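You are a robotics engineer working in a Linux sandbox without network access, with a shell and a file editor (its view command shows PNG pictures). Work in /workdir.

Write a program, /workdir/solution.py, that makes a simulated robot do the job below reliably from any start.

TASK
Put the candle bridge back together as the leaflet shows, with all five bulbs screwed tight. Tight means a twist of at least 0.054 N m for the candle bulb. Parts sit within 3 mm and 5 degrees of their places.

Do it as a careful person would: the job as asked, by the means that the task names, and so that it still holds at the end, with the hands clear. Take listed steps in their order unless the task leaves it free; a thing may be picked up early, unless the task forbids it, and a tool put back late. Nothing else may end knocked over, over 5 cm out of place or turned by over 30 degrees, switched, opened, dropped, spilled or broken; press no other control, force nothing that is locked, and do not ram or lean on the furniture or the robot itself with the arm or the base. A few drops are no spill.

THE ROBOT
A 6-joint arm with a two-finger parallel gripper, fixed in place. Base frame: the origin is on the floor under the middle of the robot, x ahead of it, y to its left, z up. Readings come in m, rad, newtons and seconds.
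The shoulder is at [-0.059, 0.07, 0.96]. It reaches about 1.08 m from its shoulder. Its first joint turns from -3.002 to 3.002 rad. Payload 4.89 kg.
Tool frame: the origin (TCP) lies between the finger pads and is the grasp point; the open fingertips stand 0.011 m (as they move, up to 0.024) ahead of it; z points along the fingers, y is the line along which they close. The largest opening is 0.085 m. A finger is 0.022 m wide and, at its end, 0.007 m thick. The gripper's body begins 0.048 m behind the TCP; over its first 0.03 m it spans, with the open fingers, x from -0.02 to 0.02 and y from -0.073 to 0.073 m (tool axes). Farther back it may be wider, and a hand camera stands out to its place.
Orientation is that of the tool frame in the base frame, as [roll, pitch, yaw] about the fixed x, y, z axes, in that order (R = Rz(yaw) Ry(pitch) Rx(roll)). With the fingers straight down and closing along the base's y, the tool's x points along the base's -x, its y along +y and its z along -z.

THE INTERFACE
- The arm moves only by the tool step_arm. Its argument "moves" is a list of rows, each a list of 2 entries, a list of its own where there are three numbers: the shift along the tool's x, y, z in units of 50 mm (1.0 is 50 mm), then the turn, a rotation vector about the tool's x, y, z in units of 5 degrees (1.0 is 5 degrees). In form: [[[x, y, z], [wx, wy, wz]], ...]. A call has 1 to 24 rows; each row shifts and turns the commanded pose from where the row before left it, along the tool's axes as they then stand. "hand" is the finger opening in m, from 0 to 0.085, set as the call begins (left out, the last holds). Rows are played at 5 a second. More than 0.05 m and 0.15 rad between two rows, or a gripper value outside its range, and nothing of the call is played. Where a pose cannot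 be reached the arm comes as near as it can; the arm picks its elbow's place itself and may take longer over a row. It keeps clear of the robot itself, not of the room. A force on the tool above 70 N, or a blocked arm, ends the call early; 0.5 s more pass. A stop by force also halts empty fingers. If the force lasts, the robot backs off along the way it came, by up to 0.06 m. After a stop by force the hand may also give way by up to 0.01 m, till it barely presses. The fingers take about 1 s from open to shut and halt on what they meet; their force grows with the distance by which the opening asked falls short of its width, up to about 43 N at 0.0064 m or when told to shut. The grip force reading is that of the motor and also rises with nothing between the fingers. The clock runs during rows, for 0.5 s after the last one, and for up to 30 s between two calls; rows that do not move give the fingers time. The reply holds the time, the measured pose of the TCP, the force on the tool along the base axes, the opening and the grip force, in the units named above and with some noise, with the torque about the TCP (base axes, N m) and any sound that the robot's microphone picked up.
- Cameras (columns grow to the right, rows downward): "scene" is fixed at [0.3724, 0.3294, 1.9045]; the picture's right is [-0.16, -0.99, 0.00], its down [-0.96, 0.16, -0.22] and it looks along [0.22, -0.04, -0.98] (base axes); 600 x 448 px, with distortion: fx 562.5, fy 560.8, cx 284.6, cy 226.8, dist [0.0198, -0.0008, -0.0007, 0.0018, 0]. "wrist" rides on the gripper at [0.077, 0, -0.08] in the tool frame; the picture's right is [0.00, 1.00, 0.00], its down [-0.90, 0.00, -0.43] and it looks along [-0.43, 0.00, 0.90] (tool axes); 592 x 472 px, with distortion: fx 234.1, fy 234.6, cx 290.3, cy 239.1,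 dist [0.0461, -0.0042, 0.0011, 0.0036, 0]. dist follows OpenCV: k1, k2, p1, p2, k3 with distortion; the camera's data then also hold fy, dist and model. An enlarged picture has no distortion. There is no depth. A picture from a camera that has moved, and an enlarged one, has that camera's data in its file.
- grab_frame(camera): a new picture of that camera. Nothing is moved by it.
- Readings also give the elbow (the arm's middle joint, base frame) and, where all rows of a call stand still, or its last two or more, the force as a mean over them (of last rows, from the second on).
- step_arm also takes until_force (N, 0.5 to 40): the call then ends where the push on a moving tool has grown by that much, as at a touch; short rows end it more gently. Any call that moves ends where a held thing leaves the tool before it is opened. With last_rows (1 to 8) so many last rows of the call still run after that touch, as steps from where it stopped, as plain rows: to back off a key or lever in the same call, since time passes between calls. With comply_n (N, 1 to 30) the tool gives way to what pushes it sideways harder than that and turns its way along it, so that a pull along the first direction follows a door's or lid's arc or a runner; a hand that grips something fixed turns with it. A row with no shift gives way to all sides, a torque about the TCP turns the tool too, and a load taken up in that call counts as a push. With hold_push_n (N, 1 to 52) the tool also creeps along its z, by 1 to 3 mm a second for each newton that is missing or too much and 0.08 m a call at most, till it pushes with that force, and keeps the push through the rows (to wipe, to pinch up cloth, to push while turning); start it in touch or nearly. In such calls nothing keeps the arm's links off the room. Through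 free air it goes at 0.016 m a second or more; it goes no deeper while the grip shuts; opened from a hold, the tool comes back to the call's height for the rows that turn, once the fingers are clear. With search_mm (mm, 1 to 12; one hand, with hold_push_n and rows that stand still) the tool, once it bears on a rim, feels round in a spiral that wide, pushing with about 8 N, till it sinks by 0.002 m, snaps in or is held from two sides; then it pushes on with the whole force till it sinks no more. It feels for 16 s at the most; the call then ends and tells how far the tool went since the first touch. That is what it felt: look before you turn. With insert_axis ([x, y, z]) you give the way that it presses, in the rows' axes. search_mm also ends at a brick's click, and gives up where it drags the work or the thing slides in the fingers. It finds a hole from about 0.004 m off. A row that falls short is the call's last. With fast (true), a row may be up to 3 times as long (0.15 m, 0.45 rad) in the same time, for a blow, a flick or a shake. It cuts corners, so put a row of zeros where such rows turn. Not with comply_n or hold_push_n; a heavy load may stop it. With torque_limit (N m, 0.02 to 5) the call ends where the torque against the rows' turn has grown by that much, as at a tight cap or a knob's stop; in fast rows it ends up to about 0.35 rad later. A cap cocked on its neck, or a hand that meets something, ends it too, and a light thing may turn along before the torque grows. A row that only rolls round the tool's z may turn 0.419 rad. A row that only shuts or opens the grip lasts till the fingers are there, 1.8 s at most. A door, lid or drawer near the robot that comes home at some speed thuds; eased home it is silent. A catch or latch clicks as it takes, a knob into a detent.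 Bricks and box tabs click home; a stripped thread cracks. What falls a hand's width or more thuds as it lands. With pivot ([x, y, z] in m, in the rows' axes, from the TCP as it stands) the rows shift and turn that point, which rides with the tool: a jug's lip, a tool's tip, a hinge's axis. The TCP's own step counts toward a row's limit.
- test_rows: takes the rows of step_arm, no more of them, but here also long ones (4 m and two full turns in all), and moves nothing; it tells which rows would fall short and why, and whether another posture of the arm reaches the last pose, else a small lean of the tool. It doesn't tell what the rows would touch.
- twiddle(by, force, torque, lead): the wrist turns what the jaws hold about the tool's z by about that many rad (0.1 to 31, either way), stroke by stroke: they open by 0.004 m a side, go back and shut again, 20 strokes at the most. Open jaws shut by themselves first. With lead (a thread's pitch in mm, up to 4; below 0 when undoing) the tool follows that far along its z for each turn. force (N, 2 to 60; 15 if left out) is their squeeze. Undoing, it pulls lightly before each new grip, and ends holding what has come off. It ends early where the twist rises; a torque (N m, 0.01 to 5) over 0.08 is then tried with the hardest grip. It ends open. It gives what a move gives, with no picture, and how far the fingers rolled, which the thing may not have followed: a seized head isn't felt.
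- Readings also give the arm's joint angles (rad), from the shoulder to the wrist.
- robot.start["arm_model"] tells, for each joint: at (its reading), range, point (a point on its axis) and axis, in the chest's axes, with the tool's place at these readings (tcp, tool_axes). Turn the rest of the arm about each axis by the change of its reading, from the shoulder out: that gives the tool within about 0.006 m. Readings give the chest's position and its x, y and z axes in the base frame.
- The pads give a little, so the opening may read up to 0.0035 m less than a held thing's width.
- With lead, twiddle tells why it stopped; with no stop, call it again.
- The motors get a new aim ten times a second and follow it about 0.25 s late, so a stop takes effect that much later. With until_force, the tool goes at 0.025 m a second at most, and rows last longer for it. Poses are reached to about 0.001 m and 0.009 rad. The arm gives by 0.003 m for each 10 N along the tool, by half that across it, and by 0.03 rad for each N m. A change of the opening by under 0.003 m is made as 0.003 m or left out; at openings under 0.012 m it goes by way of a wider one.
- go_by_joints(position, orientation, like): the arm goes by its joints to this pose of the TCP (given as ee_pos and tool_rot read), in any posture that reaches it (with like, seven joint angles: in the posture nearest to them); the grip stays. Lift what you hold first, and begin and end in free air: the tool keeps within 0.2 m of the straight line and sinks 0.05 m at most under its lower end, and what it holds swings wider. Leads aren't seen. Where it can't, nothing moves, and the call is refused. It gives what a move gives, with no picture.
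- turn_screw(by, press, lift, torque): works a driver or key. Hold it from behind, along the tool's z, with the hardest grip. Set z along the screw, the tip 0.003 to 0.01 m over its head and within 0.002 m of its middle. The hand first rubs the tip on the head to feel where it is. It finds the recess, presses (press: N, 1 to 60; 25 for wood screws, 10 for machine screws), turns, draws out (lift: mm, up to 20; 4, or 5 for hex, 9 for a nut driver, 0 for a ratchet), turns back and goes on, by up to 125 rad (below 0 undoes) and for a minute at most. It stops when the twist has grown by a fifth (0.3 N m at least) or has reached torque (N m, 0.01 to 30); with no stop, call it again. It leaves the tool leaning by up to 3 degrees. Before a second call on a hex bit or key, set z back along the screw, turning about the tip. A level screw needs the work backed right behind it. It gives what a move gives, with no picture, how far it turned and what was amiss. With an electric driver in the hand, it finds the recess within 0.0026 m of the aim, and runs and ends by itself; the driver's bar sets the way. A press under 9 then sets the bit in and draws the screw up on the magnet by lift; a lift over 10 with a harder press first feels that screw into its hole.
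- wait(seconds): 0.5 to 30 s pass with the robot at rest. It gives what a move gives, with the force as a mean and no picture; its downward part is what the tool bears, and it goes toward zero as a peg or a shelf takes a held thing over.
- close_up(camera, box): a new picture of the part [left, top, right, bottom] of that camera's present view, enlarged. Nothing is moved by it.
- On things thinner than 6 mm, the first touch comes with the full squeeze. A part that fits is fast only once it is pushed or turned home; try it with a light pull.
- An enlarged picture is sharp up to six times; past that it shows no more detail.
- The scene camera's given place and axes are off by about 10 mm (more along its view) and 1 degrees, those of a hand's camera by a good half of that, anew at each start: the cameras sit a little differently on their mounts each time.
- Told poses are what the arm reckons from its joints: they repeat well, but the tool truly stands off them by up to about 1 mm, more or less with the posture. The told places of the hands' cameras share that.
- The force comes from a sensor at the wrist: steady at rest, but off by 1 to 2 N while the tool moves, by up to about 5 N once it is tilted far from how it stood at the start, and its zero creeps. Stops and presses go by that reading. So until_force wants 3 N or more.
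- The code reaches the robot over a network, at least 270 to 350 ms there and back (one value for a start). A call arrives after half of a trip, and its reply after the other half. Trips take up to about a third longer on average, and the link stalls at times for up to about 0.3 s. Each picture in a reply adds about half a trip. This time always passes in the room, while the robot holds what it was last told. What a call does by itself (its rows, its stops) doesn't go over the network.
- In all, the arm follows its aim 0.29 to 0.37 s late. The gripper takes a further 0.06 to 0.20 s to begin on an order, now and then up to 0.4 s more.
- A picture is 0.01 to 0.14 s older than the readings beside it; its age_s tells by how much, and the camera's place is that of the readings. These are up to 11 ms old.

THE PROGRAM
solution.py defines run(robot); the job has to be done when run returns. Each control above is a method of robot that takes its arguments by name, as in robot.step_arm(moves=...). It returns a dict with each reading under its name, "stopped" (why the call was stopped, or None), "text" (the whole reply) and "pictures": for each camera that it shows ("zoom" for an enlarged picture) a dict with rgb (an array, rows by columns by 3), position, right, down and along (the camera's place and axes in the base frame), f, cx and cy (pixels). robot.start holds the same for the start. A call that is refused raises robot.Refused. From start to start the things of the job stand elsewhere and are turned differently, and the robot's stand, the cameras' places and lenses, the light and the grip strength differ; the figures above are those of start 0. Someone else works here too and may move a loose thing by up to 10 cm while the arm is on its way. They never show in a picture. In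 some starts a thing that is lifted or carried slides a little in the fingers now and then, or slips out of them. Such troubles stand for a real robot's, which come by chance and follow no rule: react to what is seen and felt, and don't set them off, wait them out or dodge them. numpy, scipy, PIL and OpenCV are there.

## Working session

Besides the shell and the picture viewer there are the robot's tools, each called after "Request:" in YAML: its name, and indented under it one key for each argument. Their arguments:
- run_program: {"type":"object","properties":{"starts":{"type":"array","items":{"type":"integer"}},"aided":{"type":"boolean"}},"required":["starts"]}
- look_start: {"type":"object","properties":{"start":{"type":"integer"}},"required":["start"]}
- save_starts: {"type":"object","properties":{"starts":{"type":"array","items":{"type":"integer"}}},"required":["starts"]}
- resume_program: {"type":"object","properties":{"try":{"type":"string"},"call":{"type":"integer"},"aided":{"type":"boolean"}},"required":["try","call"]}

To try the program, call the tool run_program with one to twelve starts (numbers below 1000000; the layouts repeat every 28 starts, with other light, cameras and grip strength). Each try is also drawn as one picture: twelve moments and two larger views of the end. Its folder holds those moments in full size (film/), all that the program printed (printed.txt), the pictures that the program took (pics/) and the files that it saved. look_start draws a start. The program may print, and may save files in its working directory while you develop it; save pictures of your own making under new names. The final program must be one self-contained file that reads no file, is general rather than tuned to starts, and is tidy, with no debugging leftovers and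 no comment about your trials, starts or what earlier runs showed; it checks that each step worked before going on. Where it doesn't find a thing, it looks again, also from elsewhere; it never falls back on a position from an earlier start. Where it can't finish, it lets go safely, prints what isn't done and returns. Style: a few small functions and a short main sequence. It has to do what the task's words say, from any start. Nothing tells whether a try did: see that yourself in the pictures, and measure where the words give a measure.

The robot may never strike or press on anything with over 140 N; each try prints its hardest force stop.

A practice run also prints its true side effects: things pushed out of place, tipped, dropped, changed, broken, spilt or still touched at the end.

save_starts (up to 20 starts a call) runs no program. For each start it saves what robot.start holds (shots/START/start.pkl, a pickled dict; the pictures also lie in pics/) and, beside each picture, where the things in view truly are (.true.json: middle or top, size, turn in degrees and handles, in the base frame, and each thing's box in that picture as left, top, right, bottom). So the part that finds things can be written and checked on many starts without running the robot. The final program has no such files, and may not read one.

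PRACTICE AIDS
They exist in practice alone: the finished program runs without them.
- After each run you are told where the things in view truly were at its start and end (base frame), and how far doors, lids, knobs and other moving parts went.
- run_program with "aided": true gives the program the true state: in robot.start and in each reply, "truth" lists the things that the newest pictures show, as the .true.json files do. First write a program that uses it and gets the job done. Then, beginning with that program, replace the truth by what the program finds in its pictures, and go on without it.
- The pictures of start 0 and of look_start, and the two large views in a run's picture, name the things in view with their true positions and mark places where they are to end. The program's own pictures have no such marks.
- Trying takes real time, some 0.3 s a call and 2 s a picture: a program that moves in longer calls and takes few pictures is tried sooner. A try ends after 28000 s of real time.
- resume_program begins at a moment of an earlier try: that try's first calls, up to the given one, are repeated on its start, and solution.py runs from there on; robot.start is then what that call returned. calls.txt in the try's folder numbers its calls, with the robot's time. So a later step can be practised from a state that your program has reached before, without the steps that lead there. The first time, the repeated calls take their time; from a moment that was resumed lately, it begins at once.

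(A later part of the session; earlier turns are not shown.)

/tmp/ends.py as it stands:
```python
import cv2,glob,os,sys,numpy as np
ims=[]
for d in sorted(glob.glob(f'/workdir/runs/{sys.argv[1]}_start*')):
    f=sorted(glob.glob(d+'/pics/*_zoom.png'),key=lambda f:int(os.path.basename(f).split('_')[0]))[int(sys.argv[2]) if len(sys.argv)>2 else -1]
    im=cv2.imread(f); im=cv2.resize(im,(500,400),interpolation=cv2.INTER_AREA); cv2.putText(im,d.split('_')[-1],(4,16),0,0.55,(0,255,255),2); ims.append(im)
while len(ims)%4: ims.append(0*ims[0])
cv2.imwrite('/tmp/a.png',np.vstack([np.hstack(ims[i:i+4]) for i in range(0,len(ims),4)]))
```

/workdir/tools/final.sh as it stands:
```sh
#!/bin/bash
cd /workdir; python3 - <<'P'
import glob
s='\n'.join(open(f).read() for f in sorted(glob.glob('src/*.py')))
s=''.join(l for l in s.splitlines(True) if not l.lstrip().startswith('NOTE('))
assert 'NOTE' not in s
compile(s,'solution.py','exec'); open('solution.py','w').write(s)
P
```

Request:
run_program:
  starts: [1017,1024,1025,1026,1027,401,402,403,404,405,406,407]

```text
start 1017: the program ran to its end; ended at 1737 s after 461 calls; force stops 0; side effects: none; picture: runs/060_start1017/film.png
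truly, at the start (base frame, m): candle bridge middle [0.605, 0.28, 0.821], turned -90.0 degrees; drip ring middle [0.388, 0.523, 0.746], turned 93.0 degrees; candle sleeve middle [0.571, 0.697, 0.77], turned 32.0 degrees; drip ring middle [0.77, 0.606, 0.746], turned -170.0 degrees; candle sleeve middle [0.583, 0.599, 0.782], turned 126.0 degrees; drip ring middle [0.707, 0.329, 0.746], turned 145.0 degrees; candle sleeve middle [0.729, 0.472, 0.77], turned -57.0 degrees; drip ring middle [0.635, 0.584, 0.758], turned 115.0 degrees; candle sleeve middle [0.382, 0.451, 0.77], turned -26.0 degrees; drip ring middle [0.467, 0.281, 0.746], turned -72.0 degrees; candle sleeve middle [0.504, 0.458, 0.749], turned 4.0 degrees; fir tree middle [0.783, 0.042, 0.755], turned -91.0 degrees; toadstool middle [0.483, 0.172, 0.768], turned -103.0 degrees; fir tree middle [0.637, -0.117, 0.764], turned 40.0 degrees; candle bulb middle [0.702, 0.18, 0.748], turned -129.0 degrees; candle bulb middle [0.488, 0.239, 0.748], turned -94.0 degrees
truly, at the end (base frame, m): candle bridge middle [0.604, 0.28, 0.821], turned -91.0 degrees; drip ring middle [0.633, 0.279, 0.845], turned 91.0 degrees; candle sleeve middle [0.634, 0.349, 0.846], turned 34.0 degrees; drip ring middle [0.635, 0.419, 0.791], turned -168.0 degrees; candle sleeve middle [0.633, 0.21, 0.846], turned 120.0 degrees; drip ring middle [0.632, 0.14, 0.791], turned 73.0 degrees; candle sleeve middle [0.636, 0.419, 0.819], turned -55.0 degrees; drip ring middle [0.633, 0.21, 0.818], turned 29.0 degrees; candle sleeve middle [0.632, 0.14, 0.819], turned -22.0 degrees; drip ring middle [0.634, 0.349, 0.818], turned -74.0 degrees; candle sleeve middle [0.633, 0.279, 0.873], turned 14.0 degrees; fir tree middle [0.573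, 0.385, 0.785], turned -94.0 degrees; toadstool middle [0.572, 0.28, 0.776], turned -52.0 degrees; fir tree middle [0.57, 0.176, 0.785], turned 94.0 degrees; candle bulb middle [0.633, 0.21, 0.891], turned 127.0 degrees; candle bulb middle [0.635, 0.42, 0.864], turned 92.0 degrees
looking again: a board is not in view
drip ring at -70 mm: the fingers did not get hold of the drip ring
the candle bridge is together and its bulbs are tight
real 2060 cpu 64 calls 461

start 1024: the program ran to its end; ended at 1889 s after 496 calls; force stops 0; side effects: none; picture: runs/060_start1024/film.png
truly, at the start (base frame, m): candle bridge middle [0.659, 0.125, 0.821], turned -92.0 degrees; drip ring middle [0.478, 0.126, 0.746], turned -18.0 degrees; candle sleeve middle [0.5, 0.259, 0.77], turned 110.0 degrees; drip ring middle [0.662, 0.493, 0.758], turned 152.0 degrees; candle sleeve middle [0.684, 0.323, 0.763], turned 165.0 degrees; drip ring middle [0.744, 0.374, 0.753], turned 126.0 degrees; candle sleeve middle [0.765, 0.26, 0.77], turned 55.0 degrees; drip ring middle [0.502, 0.318, 0.746], turned -68.0 degrees; candle sleeve middle [0.781, 0.319, 0.77], turned -72.0 degrees; drip ring middle [0.869, 0.483, 0.746], turned 79.0 degrees; candle sleeve middle [0.616, 0.368, 0.782], turned -166.0 degrees; fir tree middle [0.568, -0.25, 0.777], turned -171.0 degrees; toadstool middle [0.55, 0.142, 0.768], turned -76.0 degrees; fir tree middle [0.439, 0.026, 0.777], turned -63.0 degrees; candle bulb middle [0.779, -0.067, 0.748], turned 104.0 degrees; candle bulb middle [0.531, 0.066, 0.748], turned -2.0 degrees
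truly, at the end (base frame, m): candle bridge middle [0.655, 0.125, 0.821], turned -93.0 degrees; drip ring middle [0.692, 0.263, 0.791], turned -72.0 degrees; candle sleeve middle [0.689, 0.194, 0.846], turned 101.0 degrees; drip ring middle [0.682, 0.054, 0.818], turned -164.0 degrees; candle sleeve middle [0.685, 0.124, 0.873], turned -132.0 degrees; drip ring middle [0.685, 0.124, 0.845], turned 40.0 degrees; candle sleeve middle [0.692, 0.263, 0.819], turned 48.0 degrees; drip ring middle [0.688, 0.194, 0.818], turned -69.0 degrees; candle sleeve middle [0.682, 0.054, 0.846], turned -74.0 degrees; drip ring middle [0.679, -0.016, 0.791], turned 13.0 degrees; candle sleeve middle [0.679, -0.016, 0.819], turned 163.0 degrees; fir tree middle [0.618, 0.022, 0.785], turned -76.0 degrees; toadstool middle [0.623, 0.127, 0.776], turned -14.0 degrees; fir tree middle [0.628, 0.231, 0.785], turned 65.0 degrees; candle bulb middle [0.678, -0.016, 0.864], turned -90.0 degrees; candle bulb middle [0.692, 0.264, 0.864], turned -178.0 degrees
the candle bridge is together and its bulbs are tight
real 2209 cpu 106 calls 496

start 1025: the program ran to its end; ended at 1803 s after 491 calls; force stops 0; side effects: none; picture: runs/060_start1025/film.png
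truly, at the start (base frame, m): candle bridge middle [0.755, 0.23, 0.821], turned -90.0 degrees; drip ring middle [0.645, 0.433, 0.755], turned 167.0 degrees; candle sleeve middle [0.673, 0.637, 0.77], turned -122.0 degrees; drip ring middle [0.85, 0.574, 0.758], turned -75.0 degrees; candle sleeve middle [0.712, 0.503, 0.782], turned 172.0 degrees; drip ring middle [0.922, 0.622, 0.746], turned 6.0 degrees; candle sleeve middle [0.521, 0.537, 0.77], turned -69.0 degrees; drip ring middle [0.599, 0.278, 0.746], turned -74.0 degrees; candle sleeve middle [0.88, 0.376, 0.77], turned 116.0 degrees; drip ring middle [0.866, 0.512, 0.754], turned -83.0 degrees; candle sleeve middle [0.539, 0.631, 0.77], turned 9.0 degrees; fir tree middle [0.542, 0.077, 0.777], turned 90.0 degrees; toadstool middle [0.538, -0.137, 0.768], turned 159.0 degrees; fir tree middle [0.6, 0.119, 0.777], turned 58.0 degrees; candle bulb middle [0.862, -0.012, 0.748], turned -109.0 degrees; candle bulb middle [0.856, 0.054, 0.748], turned -136.0 degrees
truly, at the end (base frame, m): candle bridge middle [0.754, 0.229, 0.821], turned -90.0 degrees; drip ring middle [0.784, 0.299, 0.818], turned 165.0 degrees; candle sleeve middle [0.784, 0.299, 0.846], turned -118.0 degrees; drip ring middle [0.786, 0.09, 0.791], turned -66.0 degrees; candle sleeve middle [0.786, 0.09, 0.819], turned 175.0 degrees; drip ring middle [0.785, 0.23, 0.845], turned -5.0 degrees; candle sleeve middle [0.785, 0.159, 0.846], turned -75.0 degrees; drip ring middle [0.783, 0.369, 0.791], turned -128.0 degrees; candle sleeve middle [0.784, 0.369, 0.819], turned 120.0 degrees; drip ring middle [0.785, 0.159, 0.818], turned 36.0 degrees; candle sleeve middle [0.784, 0.229, 0.873], turned 19.0 degrees; fir tree middle [0.721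, 0.334, 0.785], turned -168.0 degrees; toadstool middle [0.722, 0.229, 0.776], turned -123.0 degrees; fir tree middle [0.723, 0.124, 0.785], turned 138.0 degrees; candle bulb middle [0.785, 0.159, 0.891], turned -143.0 degrees; candle bulb middle [0.785, 0.089, 0.864], turned -68.0 degrees
drip ring at -70 mm: the fingers did not get hold of the drip ring
the candle bridge is together and its bulbs are tight
real 2004 cpu 75 calls 491

start 1026: the program ran to its end; ended at 1525 s after 398 calls; force stops 0; side effects: none; picture: runs/060_start1026/film.png
truly, at the start (base frame, m): candle bridge middle [0.658, 0.276, 0.821], turned -91.0 degrees; drip ring middle [0.742, 0.492, 0.755], turned 155.0 degrees; candle sleeve middle [0.781, 0.556, 0.77], turned -31.0 degrees; drip ring middle [0.531, 0.3, 0.746], turned -173.0 degrees; candle sleeve middle [0.607, 0.708, 0.77], turned -90.0 degrees; drip ring middle [0.547, 0.379, 0.746], turned 87.0 degrees; candle sleeve middle [0.623, 0.514, 0.782], turned -10.0 degrees; drip ring middle [0.749, 0.731, 0.746], turned 149.0 degrees; candle sleeve middle [0.576, 0.557, 0.782], turned 163.0 degrees; drip ring middle [0.743, 0.622, 0.758], turned -152.0 degrees; candle sleeve middle [0.438, 0.5, 0.77], turned -63.0 degrees; fir tree middle [0.498, -0.117, 0.764], turned 173.0 degrees; toadstool middle [0.451, 0.111, 0.768], turned 125.0 degrees; fir tree middle [0.878, -0.035, 0.777], turned -166.0 degrees; candle bulb middle [0.46, 0.293, 0.748], turned 149.0 degrees; candle bulb middle [0.558, 0.11, 0.748], turned 63.0 degrees
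truly, at the end (base frame, m): candle bridge middle [0.659, 0.277, 0.821], turned -91.0 degrees; drip ring middle [0.689, 0.276, 0.845], turned 121.0 degrees; candle sleeve middle [0.691, 0.417, 0.819], turned -27.0 degrees; drip ring middle [0.69, 0.346, 0.818], turned 122.0 degrees; candle sleeve middle [0.688, 0.207, 0.846], turned -95.0 degrees; drip ring middle [0.687, 0.137, 0.791], turned 85.0 degrees; candle sleeve middle [0.687, 0.137, 0.819], turned -12.0 degrees; drip ring middle [0.69, 0.416, 0.791], turned 49.0 degrees; candle sleeve middle [0.689, 0.276, 0.873], turned 167.0 degrees; drip ring middle [0.688, 0.207, 0.818], turned -137.0 degrees; candle sleeve middle [0.69, 0.347, 0.846], turned -63.0 degrees; fir tree middle [0.625, 0.173, 0.785], turned -141.0 degrees; toadstool middle [0.626, 0.278, 0.776], turned 19.0 degrees; fir tree middle [0.628, 0.382, 0.785], turned -90.0 degrees; candle bulb middle [0.687, 0.137, 0.864], turned -59.0 degrees; candle bulb middle [0.688, 0.207, 0.891], turned -157.0 degrees
the candle bridge is together and its bulbs are tight
real 1777 cpu 55 calls 398

start 1027: the program ran to its end; ended at 1675 s after 458 calls; force stops 0; side effects: none; picture: runs/060_start1027/film.png
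truly, at the start (base frame, m): candle bridge middle [0.649, 0.185, 0.821], turned -88.0 degrees; drip ring middle [0.774, 0.318, 0.746], turned -115.0 degrees; candle sleeve middle [0.435, 0.552, 0.77], turned -25.0 degrees; drip ring middle [0.508, 0.271, 0.746], turned 128.0 degrees; candle sleeve middle [0.423, 0.295, 0.77], turned -98.0 degrees; drip ring middle [0.496, 0.353, 0.746], turned -153.0 degrees; candle sleeve middle [0.769, 0.488, 0.77], turned 118.0 degrees; drip ring middle [0.766, 0.134, 0.746], turned 47.0 degrees; candle sleeve middle [0.565, 0.587, 0.77], turned -71.0 degrees; drip ring middle [0.855, 0.52, 0.746], turned 175.0 degrees; candle sleeve middle [0.731, 0.562, 0.77], turned 35.0 degrees; fir tree middle [0.452, 0.006, 0.777], turned 3.0 degrees; toadstool middle [0.493, 0.181, 0.768], turned 27.0 degrees; fir tree middle [0.534, 0.114, 0.777], turned -17.0 degrees; candle bulb middle [0.553, -0.026, 0.748], turned -175.0 degrees; candle bulb middle [0.769, -0.202, 0.748], turned -165.0 degrees
truly, at the end (base frame, m): candle bridge middle [0.648, 0.184, 0.821], turned -88.0 degrees; drip ring middle [0.682, 0.115, 0.818], turned -114.0 degrees; candle sleeve middle [0.685, 0.046, 0.819], turned -26.0 degrees; drip ring middle [0.673, 0.325, 0.791], turned -156.0 degrees; candle sleeve middle [0.676, 0.256, 0.846], turned -93.0 degrees; drip ring middle [0.679, 0.185, 0.845], turned -152.0 degrees; candle sleeve middle [0.673, 0.325, 0.819], turned 119.0 degrees; drip ring middle [0.676, 0.255, 0.818], turned -6.0 degrees; candle sleeve middle [0.682, 0.116, 0.846], turned -74.0 degrees; drip ring middle [0.684, 0.046, 0.791], turned -151.0 degrees; candle sleeve middle [0.679, 0.185, 0.873], turned 32.0 degrees; fir tree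 middle [0.612, 0.288, 0.785], turned 170.0 degrees; toadstool middle [0.617, 0.183, 0.776], turned -62.0 degrees; fir tree middle [0.621, 0.078, 0.785], turned 58.0 degrees; candle bulb middle [0.681, 0.116, 0.891], turned -107.0 degrees; candle bulb middle [0.676, 0.255, 0.891], turned 72.0 degrees
the candle bridge is together and its bulbs are tight
real 1831 cpu 66 calls 458

start 401: the program ran to its end; ended at 1632 s after 448 calls; force stops 0; side effects: none; picture: runs/060_start401/film.png
truly, at the start (base frame, m): candle bridge middle [0.605, 0.28, 0.821], turned -90.0 degrees; drip ring middle [0.388, 0.523, 0.746], turned 93.0 degrees; candle sleeve middle [0.571, 0.697, 0.77], turned 32.0 degrees; drip ring middle [0.77, 0.606, 0.746], turned -170.0 degrees; candle sleeve middle [0.583, 0.599, 0.782], turned 126.0 degrees; drip ring middle [0.707, 0.329, 0.746], turned 145.0 degrees; candle sleeve middle [0.729, 0.472, 0.77], turned -57.0 degrees; drip ring middle [0.635, 0.584, 0.758], turned 115.0 degrees; candle sleeve middle [0.382, 0.451, 0.77], turned -26.0 degrees; drip ring middle [0.467, 0.281, 0.746], turned -72.0 degrees; candle sleeve middle [0.504, 0.458, 0.749], turned 4.0 degrees; fir tree middle [0.783, 0.042, 0.755], turned -91.0 degrees; toadstool middle [0.483, 0.172, 0.768], turned -103.0 degrees; fir tree middle [0.637, -0.117, 0.764], turned 40.0 degrees; candle bulb middle [0.702, 0.18, 0.748], turned -129.0 degrees; candle bulb middle [0.488, 0.239, 0.748], turned -94.0 degrees
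truly, at the end (base frame, m): candle bridge middle [0.605, 0.279, 0.821], turned -90.0 degrees; drip ring middle [0.635, 0.21, 0.818], turned 5.0 degrees; candle sleeve middle [0.636, 0.349, 0.846], turned 32.0 degrees; drip ring middle [0.635, 0.419, 0.791], turned -147.0 degrees; candle sleeve middle [0.636, 0.209, 0.846], turned 119.0 degrees; drip ring middle [0.636, 0.14, 0.791], turned 109.0 degrees; candle sleeve middle [0.635, 0.419, 0.819], turned -53.0 degrees; drip ring middle [0.635, 0.279, 0.845], turned 118.0 degrees; candle sleeve middle [0.635, 0.139, 0.819], turned -29.0 degrees; drip ring middle [0.635, 0.349, 0.818], turned -153.0 degrees; candle sleeve middle [0.635, 0.279, 0.873], turned 15.0 degrees; fir tree middle [0.573, 0.175, 0.785], turned -112.0 degrees; toadstool middle [0.573, 0.279, 0.776], turned 131.0 degrees; fir tree middle [0.573, 0.384, 0.785], turned 115.0 degrees; candle bulb middle [0.635, 0.209, 0.891], turned -44.0 degrees; candle bulb middle [0.635, 0.419, 0.864], turned 93.0 degrees
the candle bridge is together and its bulbs are tight
real 1827 cpu 60 calls 448

start 402: the program ran to its end; ended at 1769 s after 461 calls; force stops 0; side effects: none; picture: runs/060_start402/film.png
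truly, at the start (base frame, m): candle bridge middle [0.608, 0.179, 0.821], turned -169.0 degrees; drip ring middle [0.547, 0.45, 0.746], turned 36.0 degrees; candle sleeve middle [0.631, 0.381, 0.77], turned 160.0 degrees; drip ring middle [0.856, 0.692, 0.746], turned -44.0 degrees; candle sleeve middle [0.778, 0.371, 0.77], turned 148.0 degrees; drip ring middle [0.882, 0.572, 0.746], turned 93.0 degrees; candle sleeve middle [0.57, 0.666, 0.77], turned -148.0 degrees; drip ring middle [0.491, 0.696, 0.746], turned 148.0 degrees; candle sleeve middle [0.617, 0.639, 0.782], turned 41.0 degrees; drip ring middle [0.809, 0.618, 0.746], turned -117.0 degrees; candle sleeve middle [0.792, 0.315, 0.77], turned -30.0 degrees; fir tree middle [0.515, -0.045, 0.787], turned -90.0 degrees; toadstool middle [0.436, -0.071, 0.768], turned 78.0 degrees; fir tree middle [0.824, -0.006, 0.777], turned 12.0 degrees; candle bulb middle [0.494, -0.099, 0.748], turned 165.0 degrees; candle bulb middle [0.415, -0.01, 0.748], turned -79.0 degrees
truly, at the end (base frame, m): candle bridge middle [0.605, 0.177, 0.821], turned -168.0 degrees; drip ring middle [0.611, 0.148, 0.845], turned 30.0 degrees; candle sleeve middle [0.748, 0.176, 0.819], turned 156.0 degrees; drip ring middle [0.679, 0.162, 0.818], turned 140.0 degrees; candle sleeve middle [0.474, 0.121, 0.819], turned 150.0 degrees; drip ring middle [0.473, 0.121, 0.791], turned 75.0 degrees; candle sleeve middle [0.611, 0.148, 0.873], turned -154.0 degrees; drip ring middle [0.542, 0.135, 0.818], turned 165.0 degrees; candle sleeve middle [0.542, 0.134, 0.846], turned 43.0 degrees; drip ring middle [0.748, 0.176, 0.791], turned -114.0 degrees; candle sleeve middle [0.679, 0.162, 0.846], turned -24.0 degrees; fir tree middle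 [0.495, 0.188, 0.785], turned -106.0 degrees; toadstool middle [0.598, 0.209, 0.776], turned 135.0 degrees; fir tree middle [0.701, 0.23, 0.785], turned -76.0 degrees; candle bulb middle [0.542, 0.134, 0.891], turned -14.0 degrees; candle bulb middle [0.473, 0.12, 0.864], turned 105.0 degrees
the candle bridge is together and its bulbs are tight
real 2041 cpu 71 calls 461

start 403: the program ran to its end; ended at 1779 s after 468 calls; force stops 0; side effects: none; picture: runs/060_start403/film.png
truly, at the start (base frame, m): candle bridge middle [0.491, 0.244, 0.821], turned -115.0 degrees; drip ring middle [0.672, 0.192, 0.746], turned -174.0 degrees; candle sleeve middle [0.713, 0.582, 0.77], turned 43.0 degrees; drip ring middle [0.497, 0.721, 0.746], turned 90.0 degrees; candle sleeve middle [0.402, 0.539, 0.77], turned 9.0 degrees; drip ring middle [0.424, 0.632, 0.746], turned -58.0 degrees; candle sleeve middle [0.599, 0.548, 0.782], turned 135.0 degrees; drip ring middle [0.724, 0.649, 0.746], turned -105.0 degrees; candle sleeve middle [0.608, 0.653, 0.77], turned -122.0 degrees; drip ring middle [0.54, 0.654, 0.746], turned 173.0 degrees; candle sleeve middle [0.439, 0.515, 0.782], turned 6.0 degrees; fir tree middle [0.651, -0.167, 0.764], turned 1.0 degrees; toadstool middle [0.485, -0.152, 0.768], turned -91.0 degrees; fir tree middle [0.389, -0.125, 0.777], turned -173.0 degrees; candle bulb middle [0.556, 0.024, 0.748], turned -178.0 degrees; candle bulb middle [0.668, 0.107, 0.748], turned 112.0 degrees
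truly, at the end (base frame, m): candle bridge middle [0.49, 0.242, 0.821], turned -115.0 degrees; drip ring middle [0.517, 0.229, 0.845], turned -173.0 degrees; candle sleeve middle [0.547, 0.293, 0.846], turned 38.0 degrees; drip ring middle [0.546, 0.293, 0.818], turned 62.0 degrees; candle sleeve middle [0.516, 0.229, 0.873], turned 5.0 degrees; drip ring middle [0.487, 0.166, 0.818], turned -107.0 degrees; candle sleeve middle [0.576, 0.356, 0.819], turned 139.0 degrees; drip ring middle [0.457, 0.103, 0.791], turned -102.0 degrees; candle sleeve middle [0.457, 0.102, 0.819], turned -120.0 degrees; drip ring middle [0.576, 0.356, 0.791], turned -173.0 degrees; candle sleeve middle [0.487, 0.166, 0.846], turned 2.0 degrees; fir tree middle [0.416, 0.161, 0.785], turned 59.0 degrees; toadstool middle [0.461, 0.255, 0.776], turned -16.0 degrees; fir tree middle [0.506, 0.351, 0.785], turned -28.0 degrees; candle bulb middle [0.517, 0.229, 0.918], turned -81.0 degrees; candle bulb middle [0.577, 0.356, 0.864], turned 165.0 degrees
drip ring at -140 mm: the fingers did not get hold of the drip ring
toadstool at +0 mm: the toadstool is not where it was
the candle bridge is together and its bulbs are tight
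real 1984 cpu 76 calls 468

start 404: the program ran to its end; ended at 1626 s after 437 calls; force stops 0; side effects: none; picture: runs/060_start404/film.png
truly, at the start (base frame, m): candle bridge middle [0.661, 0.184, 0.821], turned -106.0 degrees; drip ring middle [0.785, 0.556, 0.753], turned -18.0 degrees; candle sleeve middle [0.658, 0.531, 0.782], turned 168.0 degrees; drip ring middle [0.688, 0.461, 0.758], turned 87.0 degrees; candle sleeve middle [0.858, 0.303, 0.77], turned 158.0 degrees; drip ring middle [0.829, 0.359, 0.746], turned -126.0 degrees; candle sleeve middle [0.817, 0.492, 0.782], turned 84.0 degrees; drip ring middle [0.57, 0.607, 0.746], turned -81.0 degrees; candle sleeve middle [0.517, 0.42, 0.77], turned -103.0 degrees; drip ring middle [0.82, 0.223, 0.746], turned 71.0 degrees; candle sleeve middle [0.898, 0.539, 0.77], turned 55.0 degrees; fir tree middle [0.827, 0.141, 0.777], turned -15.0 degrees; toadstool middle [0.524, -0.151, 0.768], turned 59.0 degrees; fir tree middle [0.902, -0.066, 0.777], turned -96.0 degrees; candle bulb middle [0.824, -0.008, 0.748], turned -92.0 degrees; candle bulb middle [0.743, -0.022, 0.748], turned 166.0 degrees
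truly, at the end (base frame, m): candle bridge middle [0.662, 0.184, 0.821], turned -106.0 degrees; drip ring middle [0.69, 0.176, 0.845], turned -35.0 degrees; candle sleeve middle [0.654, 0.041, 0.819], turned 163.0 degrees; drip ring middle [0.672, 0.108, 0.818], turned 89.0 degrees; candle sleeve middle [0.69, 0.176, 0.873], turned 161.0 degrees; drip ring middle [0.709, 0.243, 0.818], turned 174.0 degrees; candle sleeve middle [0.71, 0.243, 0.846], turned 76.0 degrees; drip ring middle [0.653, 0.04, 0.791], turned -81.0 degrees; candle sleeve middle [0.729, 0.311, 0.819], turned -102.0 degrees; drip ring middle [0.729, 0.311, 0.791], turned 105.0 degrees; candle sleeve middle [0.672, 0.108, 0.846], turned 59.0 degrees; fir tree middle [0.659, 0.293, 0.785], turned 86.0 degrees; toadstool middle [0.631, 0.193, 0.776], turned 138.0 degrees; fir tree middle [0.603, 0.091, 0.785], turned -167.0 degrees; candle bulb middle [0.653, 0.041, 0.864], turned 158.0 degrees; candle bulb middle [0.691, 0.176, 0.918], turned -142.0 degrees
candle bulb at +140 mm: the fingers did not get hold of the candle bulb
the candle bridge is together and its bulbs are tight
real 1827 cpu 62 calls 437

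start 405: the program ran to its end; ended at 1603 s after 434 calls; force stops 0; side effects: none; picture: runs/060_start405/film.png
truly, at the start (base frame, m): candle bridge middle [0.714, 0.246, 0.821], turned -91.0 degrees; drip ring middle [0.507, 0.636, 0.746], turned -42.0 degrees; candle sleeve middle [0.475, 0.435, 0.77], turned 121.0 degrees; drip ring middle [0.582, 0.649, 0.746], turned 172.0 degrees; candle sleeve middle [0.667, 0.57, 0.782], turned 118.0 degrees; drip ring middle [0.597, 0.306, 0.746], turned -63.0 degrees; candle sleeve middle [0.579, 0.396, 0.77], turned -73.0 degrees; drip ring middle [0.716, 0.692, 0.746], turned -36.0 degrees; candle sleeve middle [0.538, 0.526, 0.782], turned -152.0 degrees; drip ring middle [0.785, 0.527, 0.758], turned -14.0 degrees; candle sleeve middle [0.706, 0.515, 0.782], turned -21.0 degrees; fir tree middle [0.551, 0.046, 0.777], turned -12.0 degrees; toadstool middle [0.855, -0.157, 0.768], turned -26.0 degrees; fir tree middle [0.569, 0.157, 0.777], turned -176.0 degrees; candle bulb middle [0.856, -0.058, 0.748], turned -84.0 degrees; candle bulb middle [0.58, 0.216, 0.748], turned -59.0 degrees
truly, at the end (base frame, m): candle bridge middle [0.714, 0.245, 0.821], turned -91.0 degrees; drip ring middle [0.743, 0.175, 0.818], turned -125.0 degrees; candle sleeve middle [0.747, 0.385, 0.819], turned 108.0 degrees; drip ring middle [0.745, 0.314, 0.818], turned 133.0 degrees; candle sleeve middle [0.744, 0.245, 0.873], turned 121.0 degrees; drip ring middle [0.746, 0.385, 0.791], turned -116.0 degrees; candle sleeve middle [0.741, 0.105, 0.819], turned -69.0 degrees; drip ring middle [0.742, 0.104, 0.791], turned -2.0 degrees; candle sleeve middle [0.743, 0.175, 0.846], turned -161.0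 degrees; drip ring middle [0.744, 0.244, 0.845], turned -16.0 degrees; candle sleeve middle [0.745, 0.314, 0.846], turned -24.0 degrees; fir tree middle [0.68, 0.14, 0.785], turned -96.0 degrees; toadstool middle [0.682, 0.246, 0.776], turned 87.0 degrees; fir tree middle [0.683, 0.351, 0.785], turned -105.0 degrees; candle bulb middle [0.746, 0.385, 0.864], turned 163.0 degrees; candle bulb middle [0.742, 0.175, 0.891], turned 70.0 degrees
candle bulb at +70 mm: the candle bulb is not where it was
the candle bridge is together and its bulbs are tight
real 1863 cpu 67 calls 434

start 406: the program ran to its end; ended at 1581 s after 429 calls; force stops 0; side effects: none; picture: runs/060_start406/film.png
truly, at the start (base frame, m): candle bridge middle [0.698, 0.278, 0.821], turned -92.0 degrees; drip ring middle [0.557, 0.156, 0.746], turned -173.0 degrees; candle sleeve middle [0.597, 0.701, 0.77], turned 32.0 degrees; drip ring middle [0.513, 0.434, 0.746], turned -74.0 degrees; candle sleeve middle [0.839, 0.486, 0.749], turned 5.0 degrees; drip ring middle [0.772, 0.652, 0.758], turned 53.0 degrees; candle sleeve middle [0.544, 0.67, 0.782], turned -79.0 degrees; drip ring middle [0.837, 0.357, 0.746], turned 175.0 degrees; candle sleeve middle [0.778, 0.577, 0.782], turned 160.0 degrees; drip ring middle [0.699, 0.573, 0.758], turned 85.0 degrees; candle sleeve middle [0.863, 0.549, 0.77], turned 93.0 degrees; fir tree middle [0.479, 0.223, 0.777], turned 164.0 degrees; toadstool middle [0.827, -0.007, 0.768], turned 104.0 degrees; fir tree middle [0.494, 0.052, 0.777], turned -138.0 degrees; candle bulb middle [0.618, 0.354, 0.747], turned -117.0 degrees; candle bulb middle [0.476, -0.02, 0.748], turned 101.0 degrees
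truly, at the end (base frame, m): candle bridge middle [0.697, 0.278, 0.821], turned -92.0 degrees; drip ring middle [0.732, 0.416, 0.791], turned -175.0 degrees; candle sleeve middle [0.73, 0.346, 0.846], turned 35.0 degrees; drip ring middle [0.729, 0.347, 0.818], turned -13.0 degrees; candle sleeve middle [0.724, 0.207, 0.846], turned 67.0 degrees; drip ring middle [0.727, 0.277, 0.845], turned 52.0 degrees; candle sleeve middle [0.727, 0.277, 0.873], turned -76.0 degrees; drip ring middle [0.722, 0.137, 0.791], turned -137.0 degrees; candle sleeve middle [0.722, 0.137, 0.819], turned 158.0 degrees; drip ring middle [0.724, 0.207, 0.818], turned 124.0 degrees; candle sleeve middle [0.732, 0.417, 0.819], turned 92.0 degrees; fir tree middle [0.669, 0.384, 0.785], turned 77.0 degrees; toadstool middle [0.665, 0.279, 0.776], turned 17.0 degrees; fir tree middle [0.661, 0.174, 0.785], turned -140.0 degrees; candle bulb middle [0.73, 0.347, 0.891], turned -34.0 degrees; candle bulb middle [0.722, 0.137, 0.864], turned -69.0 degrees
the candle bridge is together and its bulbs are tight
real 1739 cpu 67 calls 429

start 407: the program ran to its end; ended at 1662 s after 463 calls; force stops 0; side effects: none; picture: runs/060_start407/film.png
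truly, at the start (base frame, m): candle bridge middle [0.655, 0.23, 0.821], turned -90.0 degrees; drip ring middle [0.463, 0.339, 0.746], turned 24.0 degrees; candle sleeve middle [0.485, 0.39, 0.77], turned 3.0 degrees; drip ring middle [0.494, 0.244, 0.746], turned -169.0 degrees; candle sleeve middle [0.439, 0.562, 0.77], turned -60.0 degrees; drip ring middle [0.76, 0.4, 0.746], turned 158.0 degrees; candle sleeve middle [0.652, 0.518, 0.782], turned 123.0 degrees; drip ring middle [0.825, 0.551, 0.746], turned 60.0 degrees; candle sleeve middle [0.745, 0.627, 0.749], turned -3.0 degrees; drip ring middle [0.634, 0.678, 0.746], turned -18.0 degrees; candle sleeve middle [0.56, 0.327, 0.77], turned -144.0 degrees; fir tree middle [0.488, 0.087, 0.777], turned -14.0 degrees; toadstool middle [0.505, -0.149, 0.768], turned -48.0 degrees; fir tree middle [0.765, 0.184, 0.777], turned -129.0 degrees; candle bulb middle [0.477, 0.037, 0.748], turned -18.0 degrees; candle bulb middle [0.428, -0.076, 0.748], turned 46.0 degrees
truly, at the end (base frame, m): candle bridge middle [0.655, 0.23, 0.821], turned -90.0 degrees; drip ring middle [0.685, 0.16, 0.818], turned 95.0 degrees; candle sleeve middle [0.686, 0.37, 0.819], turned 5.0 degrees; drip ring middle [0.686, 0.369, 0.791], turned -173.0 degrees; candle sleeve middle [0.686, 0.16, 0.846], turned -68.0 degrees; drip ring middle [0.686, 0.3, 0.818], turned 113.0 degrees; candle sleeve middle [0.686, 0.3, 0.846], turned 122.0 degrees; drip ring middle [0.685, 0.23, 0.845], turned 58.0 degrees; candle sleeve middle [0.685, 0.23, 0.873], turned 117.0 degrees; drip ring middle [0.685, 0.09, 0.791], turned 18.0 degrees; candle sleeve middle [0.685, 0.09, 0.819], turned -140.0 degrees; fir tree middle [0.623, 0.125,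 0.785], turned 79.0 degrees; toadstool middle [0.623, 0.23, 0.776], turned -102.0 degrees; fir tree middle [0.624, 0.335, 0.785], turned 97.0 degrees; candle bulb middle [0.685, 0.23, 0.918], turned 162.0 degrees; candle bulb middle [0.685, 0.09, 0.864], turned 170.0 degrees
drip ring at +140 mm: the fingers did not get hold of the drip ring
drip ring at +0 mm: the drip ring is not where it was
drip ring at +0 mm: no drip ring is in view
the candle bridge is together and its bulbs are tight
real 1908 cpu 72 calls 463
```

```bash
cd /workdir && python3 /tmp/ends.py 060; for d in runs/060_*; do echo "== $d"; grep -E " boards " $d/notes.txt | cut -d' ' -f3-; grep -B4 "did not get hold" $d/notes.txt | grep -E " (plan|pre|grip|free) " | cut -c1-150; done
```

```text
== runs/060_start1017
boards (1.63 1.38 1.06 1.58 1.74 1.11 1.08 1.16 0.87)
boards (1.56 1.27 1.00 1.49 1.47 1.10 0.98 1.07 1.38)
boards (1.76 1.36 0.90 1.43 1.89 0.97 1.11 1.26 1.59)
v31 c79 plan cost 1.3 tilt 0/0 w 39.4+5.0
v32 c81 pre <ring [389 523 746] t0> 0.88 (0.11 -0.08 0.00)
v32 c82 grip 9.01 49.20 39.40 (0.40 -1.10 2.20)
== runs/060_start1024
boards (1.60 1.37 0.95 1.38 1.89 1.05 0.87 0.79 1.59)
boards (1.68 1.34 1.05 1.43 1.91 1.12 0.43 1.04 1.63)
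== runs/060_start1025
boards (1.53 1.65 0.97 1.91 1.44 1.12 0.99 1.02 1.53)
boards (1.69 1.40 1.01 1.48 1.91 1.11 0.91 1.21 1.61)
v28 c73 plan cost 2.4 tilt 21/50 w 39.4+5.0
v29 c75 pre <ring [866 512 754] t29> 0.95 (-0.50 0.41 0.00)
v29 c77 grip 0.84 0.00 39.40 (0.40 0.10 0.30)
== runs/060_start1026
boards (1.50 1.70 1.04 1.88 1.45 1.06 0.98 0.94 1.65)
boards (1.67 1.44 0.99 1.47 1.93 1.06 0.97 1.28 1.68)
== runs/060_start1027
boards (1.66 1.53 0.94 1.49 1.91 1.31 1.02 1.01 1.65)
boards (1.69 1.53 1.22 1.45 1.97 1.28 1.01 1.19 1.65)
== runs/060_start401
boards (1.52 1.65 1.02 1.91 1.48 1.07 0.76 0.08 1.59)
boards (1.72 1.56 0.89 1.46 1.96 1.06 1.03 1.27 1.56)
== runs/060_start402
boards (1.44 1.66 1.01 1.83 1.44 1.04 1.13 0.90 1.58)
boards (1.70 1.39 0.98 1.49 1.83 1.09 1.00 1.22 1.64)
== runs/060_start403
boards (1.62 1.42 1.02 1.44 1.89 1.07 0.96 0.80 1.61)
boards (1.68 1.55 1.06 1.47 1.96 1.21 1.02 1.18 1.61)
v16 c38 plan cost 1.3 tilt 0/0 w 39.4+5.0
v17 c40 pre <ring [672 191 746] t0> 0.91 (0.35 -0.39 0.00)
v17 c42 grip 0.34 0.00 39.40 (-0.20 0.40 -0.70)
== runs/060_start404
boards (1.51 1.68 1.11 1.93 1.50 1.25 0.75 1.00 1.67)
boards (1.73 1.51 0.97 1.41 1.93 1.05 1.08 1.24 1.69)
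v84 c238 plan cost 2.7 tilt 29/60 w 15.2+5.0
v85 c240 pre <bulb [532  39 748] t89> 1.00 (-0.04 -0.15 0.00)
v85 c242 grip 1.30 0.00 15.20 (-1.20 0.70 1.30)
== runs/060_start405
boards (1.65 1.41 1.08 1.42 1.89 1.08 0.91 0.91 1.68)
boards (1.70 1.42 0.92 1.40 1.90 1.08 1.07 1.18 1.64)
== runs/060_start406
boards (1.40 1.59 0.93 1.87 1.41 1.04 0.86 0.92 1.63)
boards (1.62 1.35 0.94 1.32 1.91 1.00 1.01 1.24 1.55)
== runs/060_start407
boards (1.46 1.62 0.99 1.91 1.34 1.06 0.84 0.83 1.47)
boards (1.71 1.39 0.93 1.46 1.93 1.04 0.96 1.26 1.59)
v22 c53 plan cost 1.8 tilt 10/10 w 39.4+5.0
v23 c55 pre <ring [825 551 745] t0> 0.89 (0.16 -0.15 0.00)
v23 c57 grip 0.92 0.00 39.40 (-0.40 0.00 0.00)
```

View /tmp/a.png

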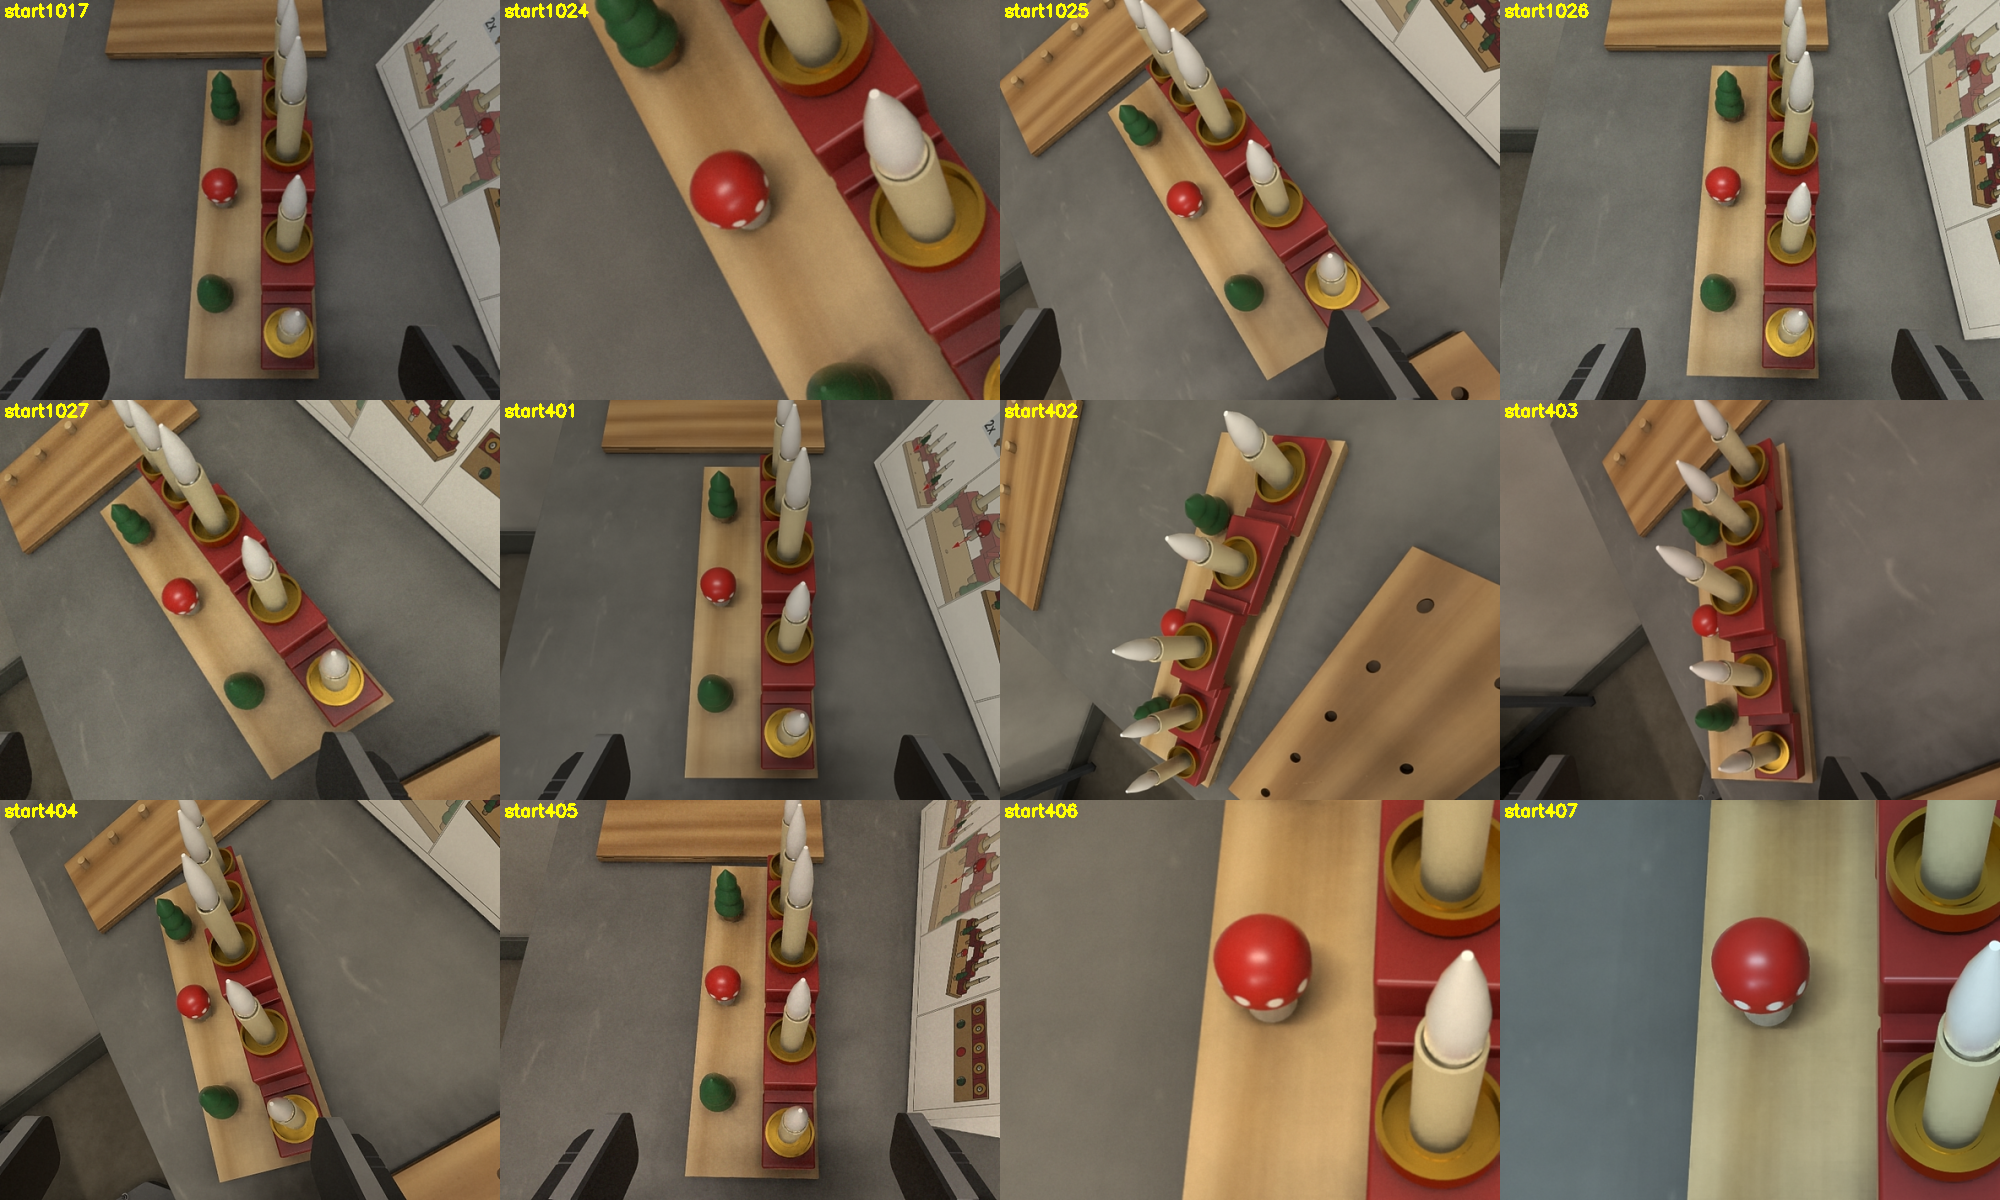

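```bash
cd /workdir && tools/final.sh && md5sum solution.py && cp solution.py /tmp/final2.py && diff /tmp/final1.py solution.py; awk 'length>120' solution.py | wc -l; grep -n -E "open\(|pickle|NOTE|truth|import " solution.py; python3 -m pyflakes solution.py 2>&1 | head; ls runs | grep -E "start10(2[89]|[345][0-9])"
```

```text
ce930ee96f5fd80e8c7f237bf7ce57f4  solution.py
1694c1694,1695
<         self.boards = name_boards([board.pose for board in self.boards], views, [self.bridge, self.leaflet])
---
>         slabs = [shifted(board.pose, (self.bridge.pose - board.pose)[2, 3] * UP) for board in self.boards]
>         self.boards = name_boards(slabs, views, [self.bridge, self.leaflet])
1976a1978,1985
>     def give_way(self, unloaded):
>         """Follow what pushes the held part sideways, so that the bridge does not spring back when it is let go."""
>         for _ in range(6):
>             push = (self.arm.force - unloaded) * [1, 1, 0]
>             if length(push) < 3:
>                 return
>             self.arm.move(shifted(self.arm.tool, 1.5 * MM * unit(push)))
> 
1992a2002
>             self.give_way(unloaded)
0
6:import functools
7:import itertools
8:from collections import namedtuple
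10:import cv2
11:import numpy as np
12:from scipy.optimize import least_squares
13:from scipy.spatial.transform import Rotation
1944:    def bring_into_open(self, part):
2085:            return self.bring_into_open(part)
python3.13: No module named pyflakes
```

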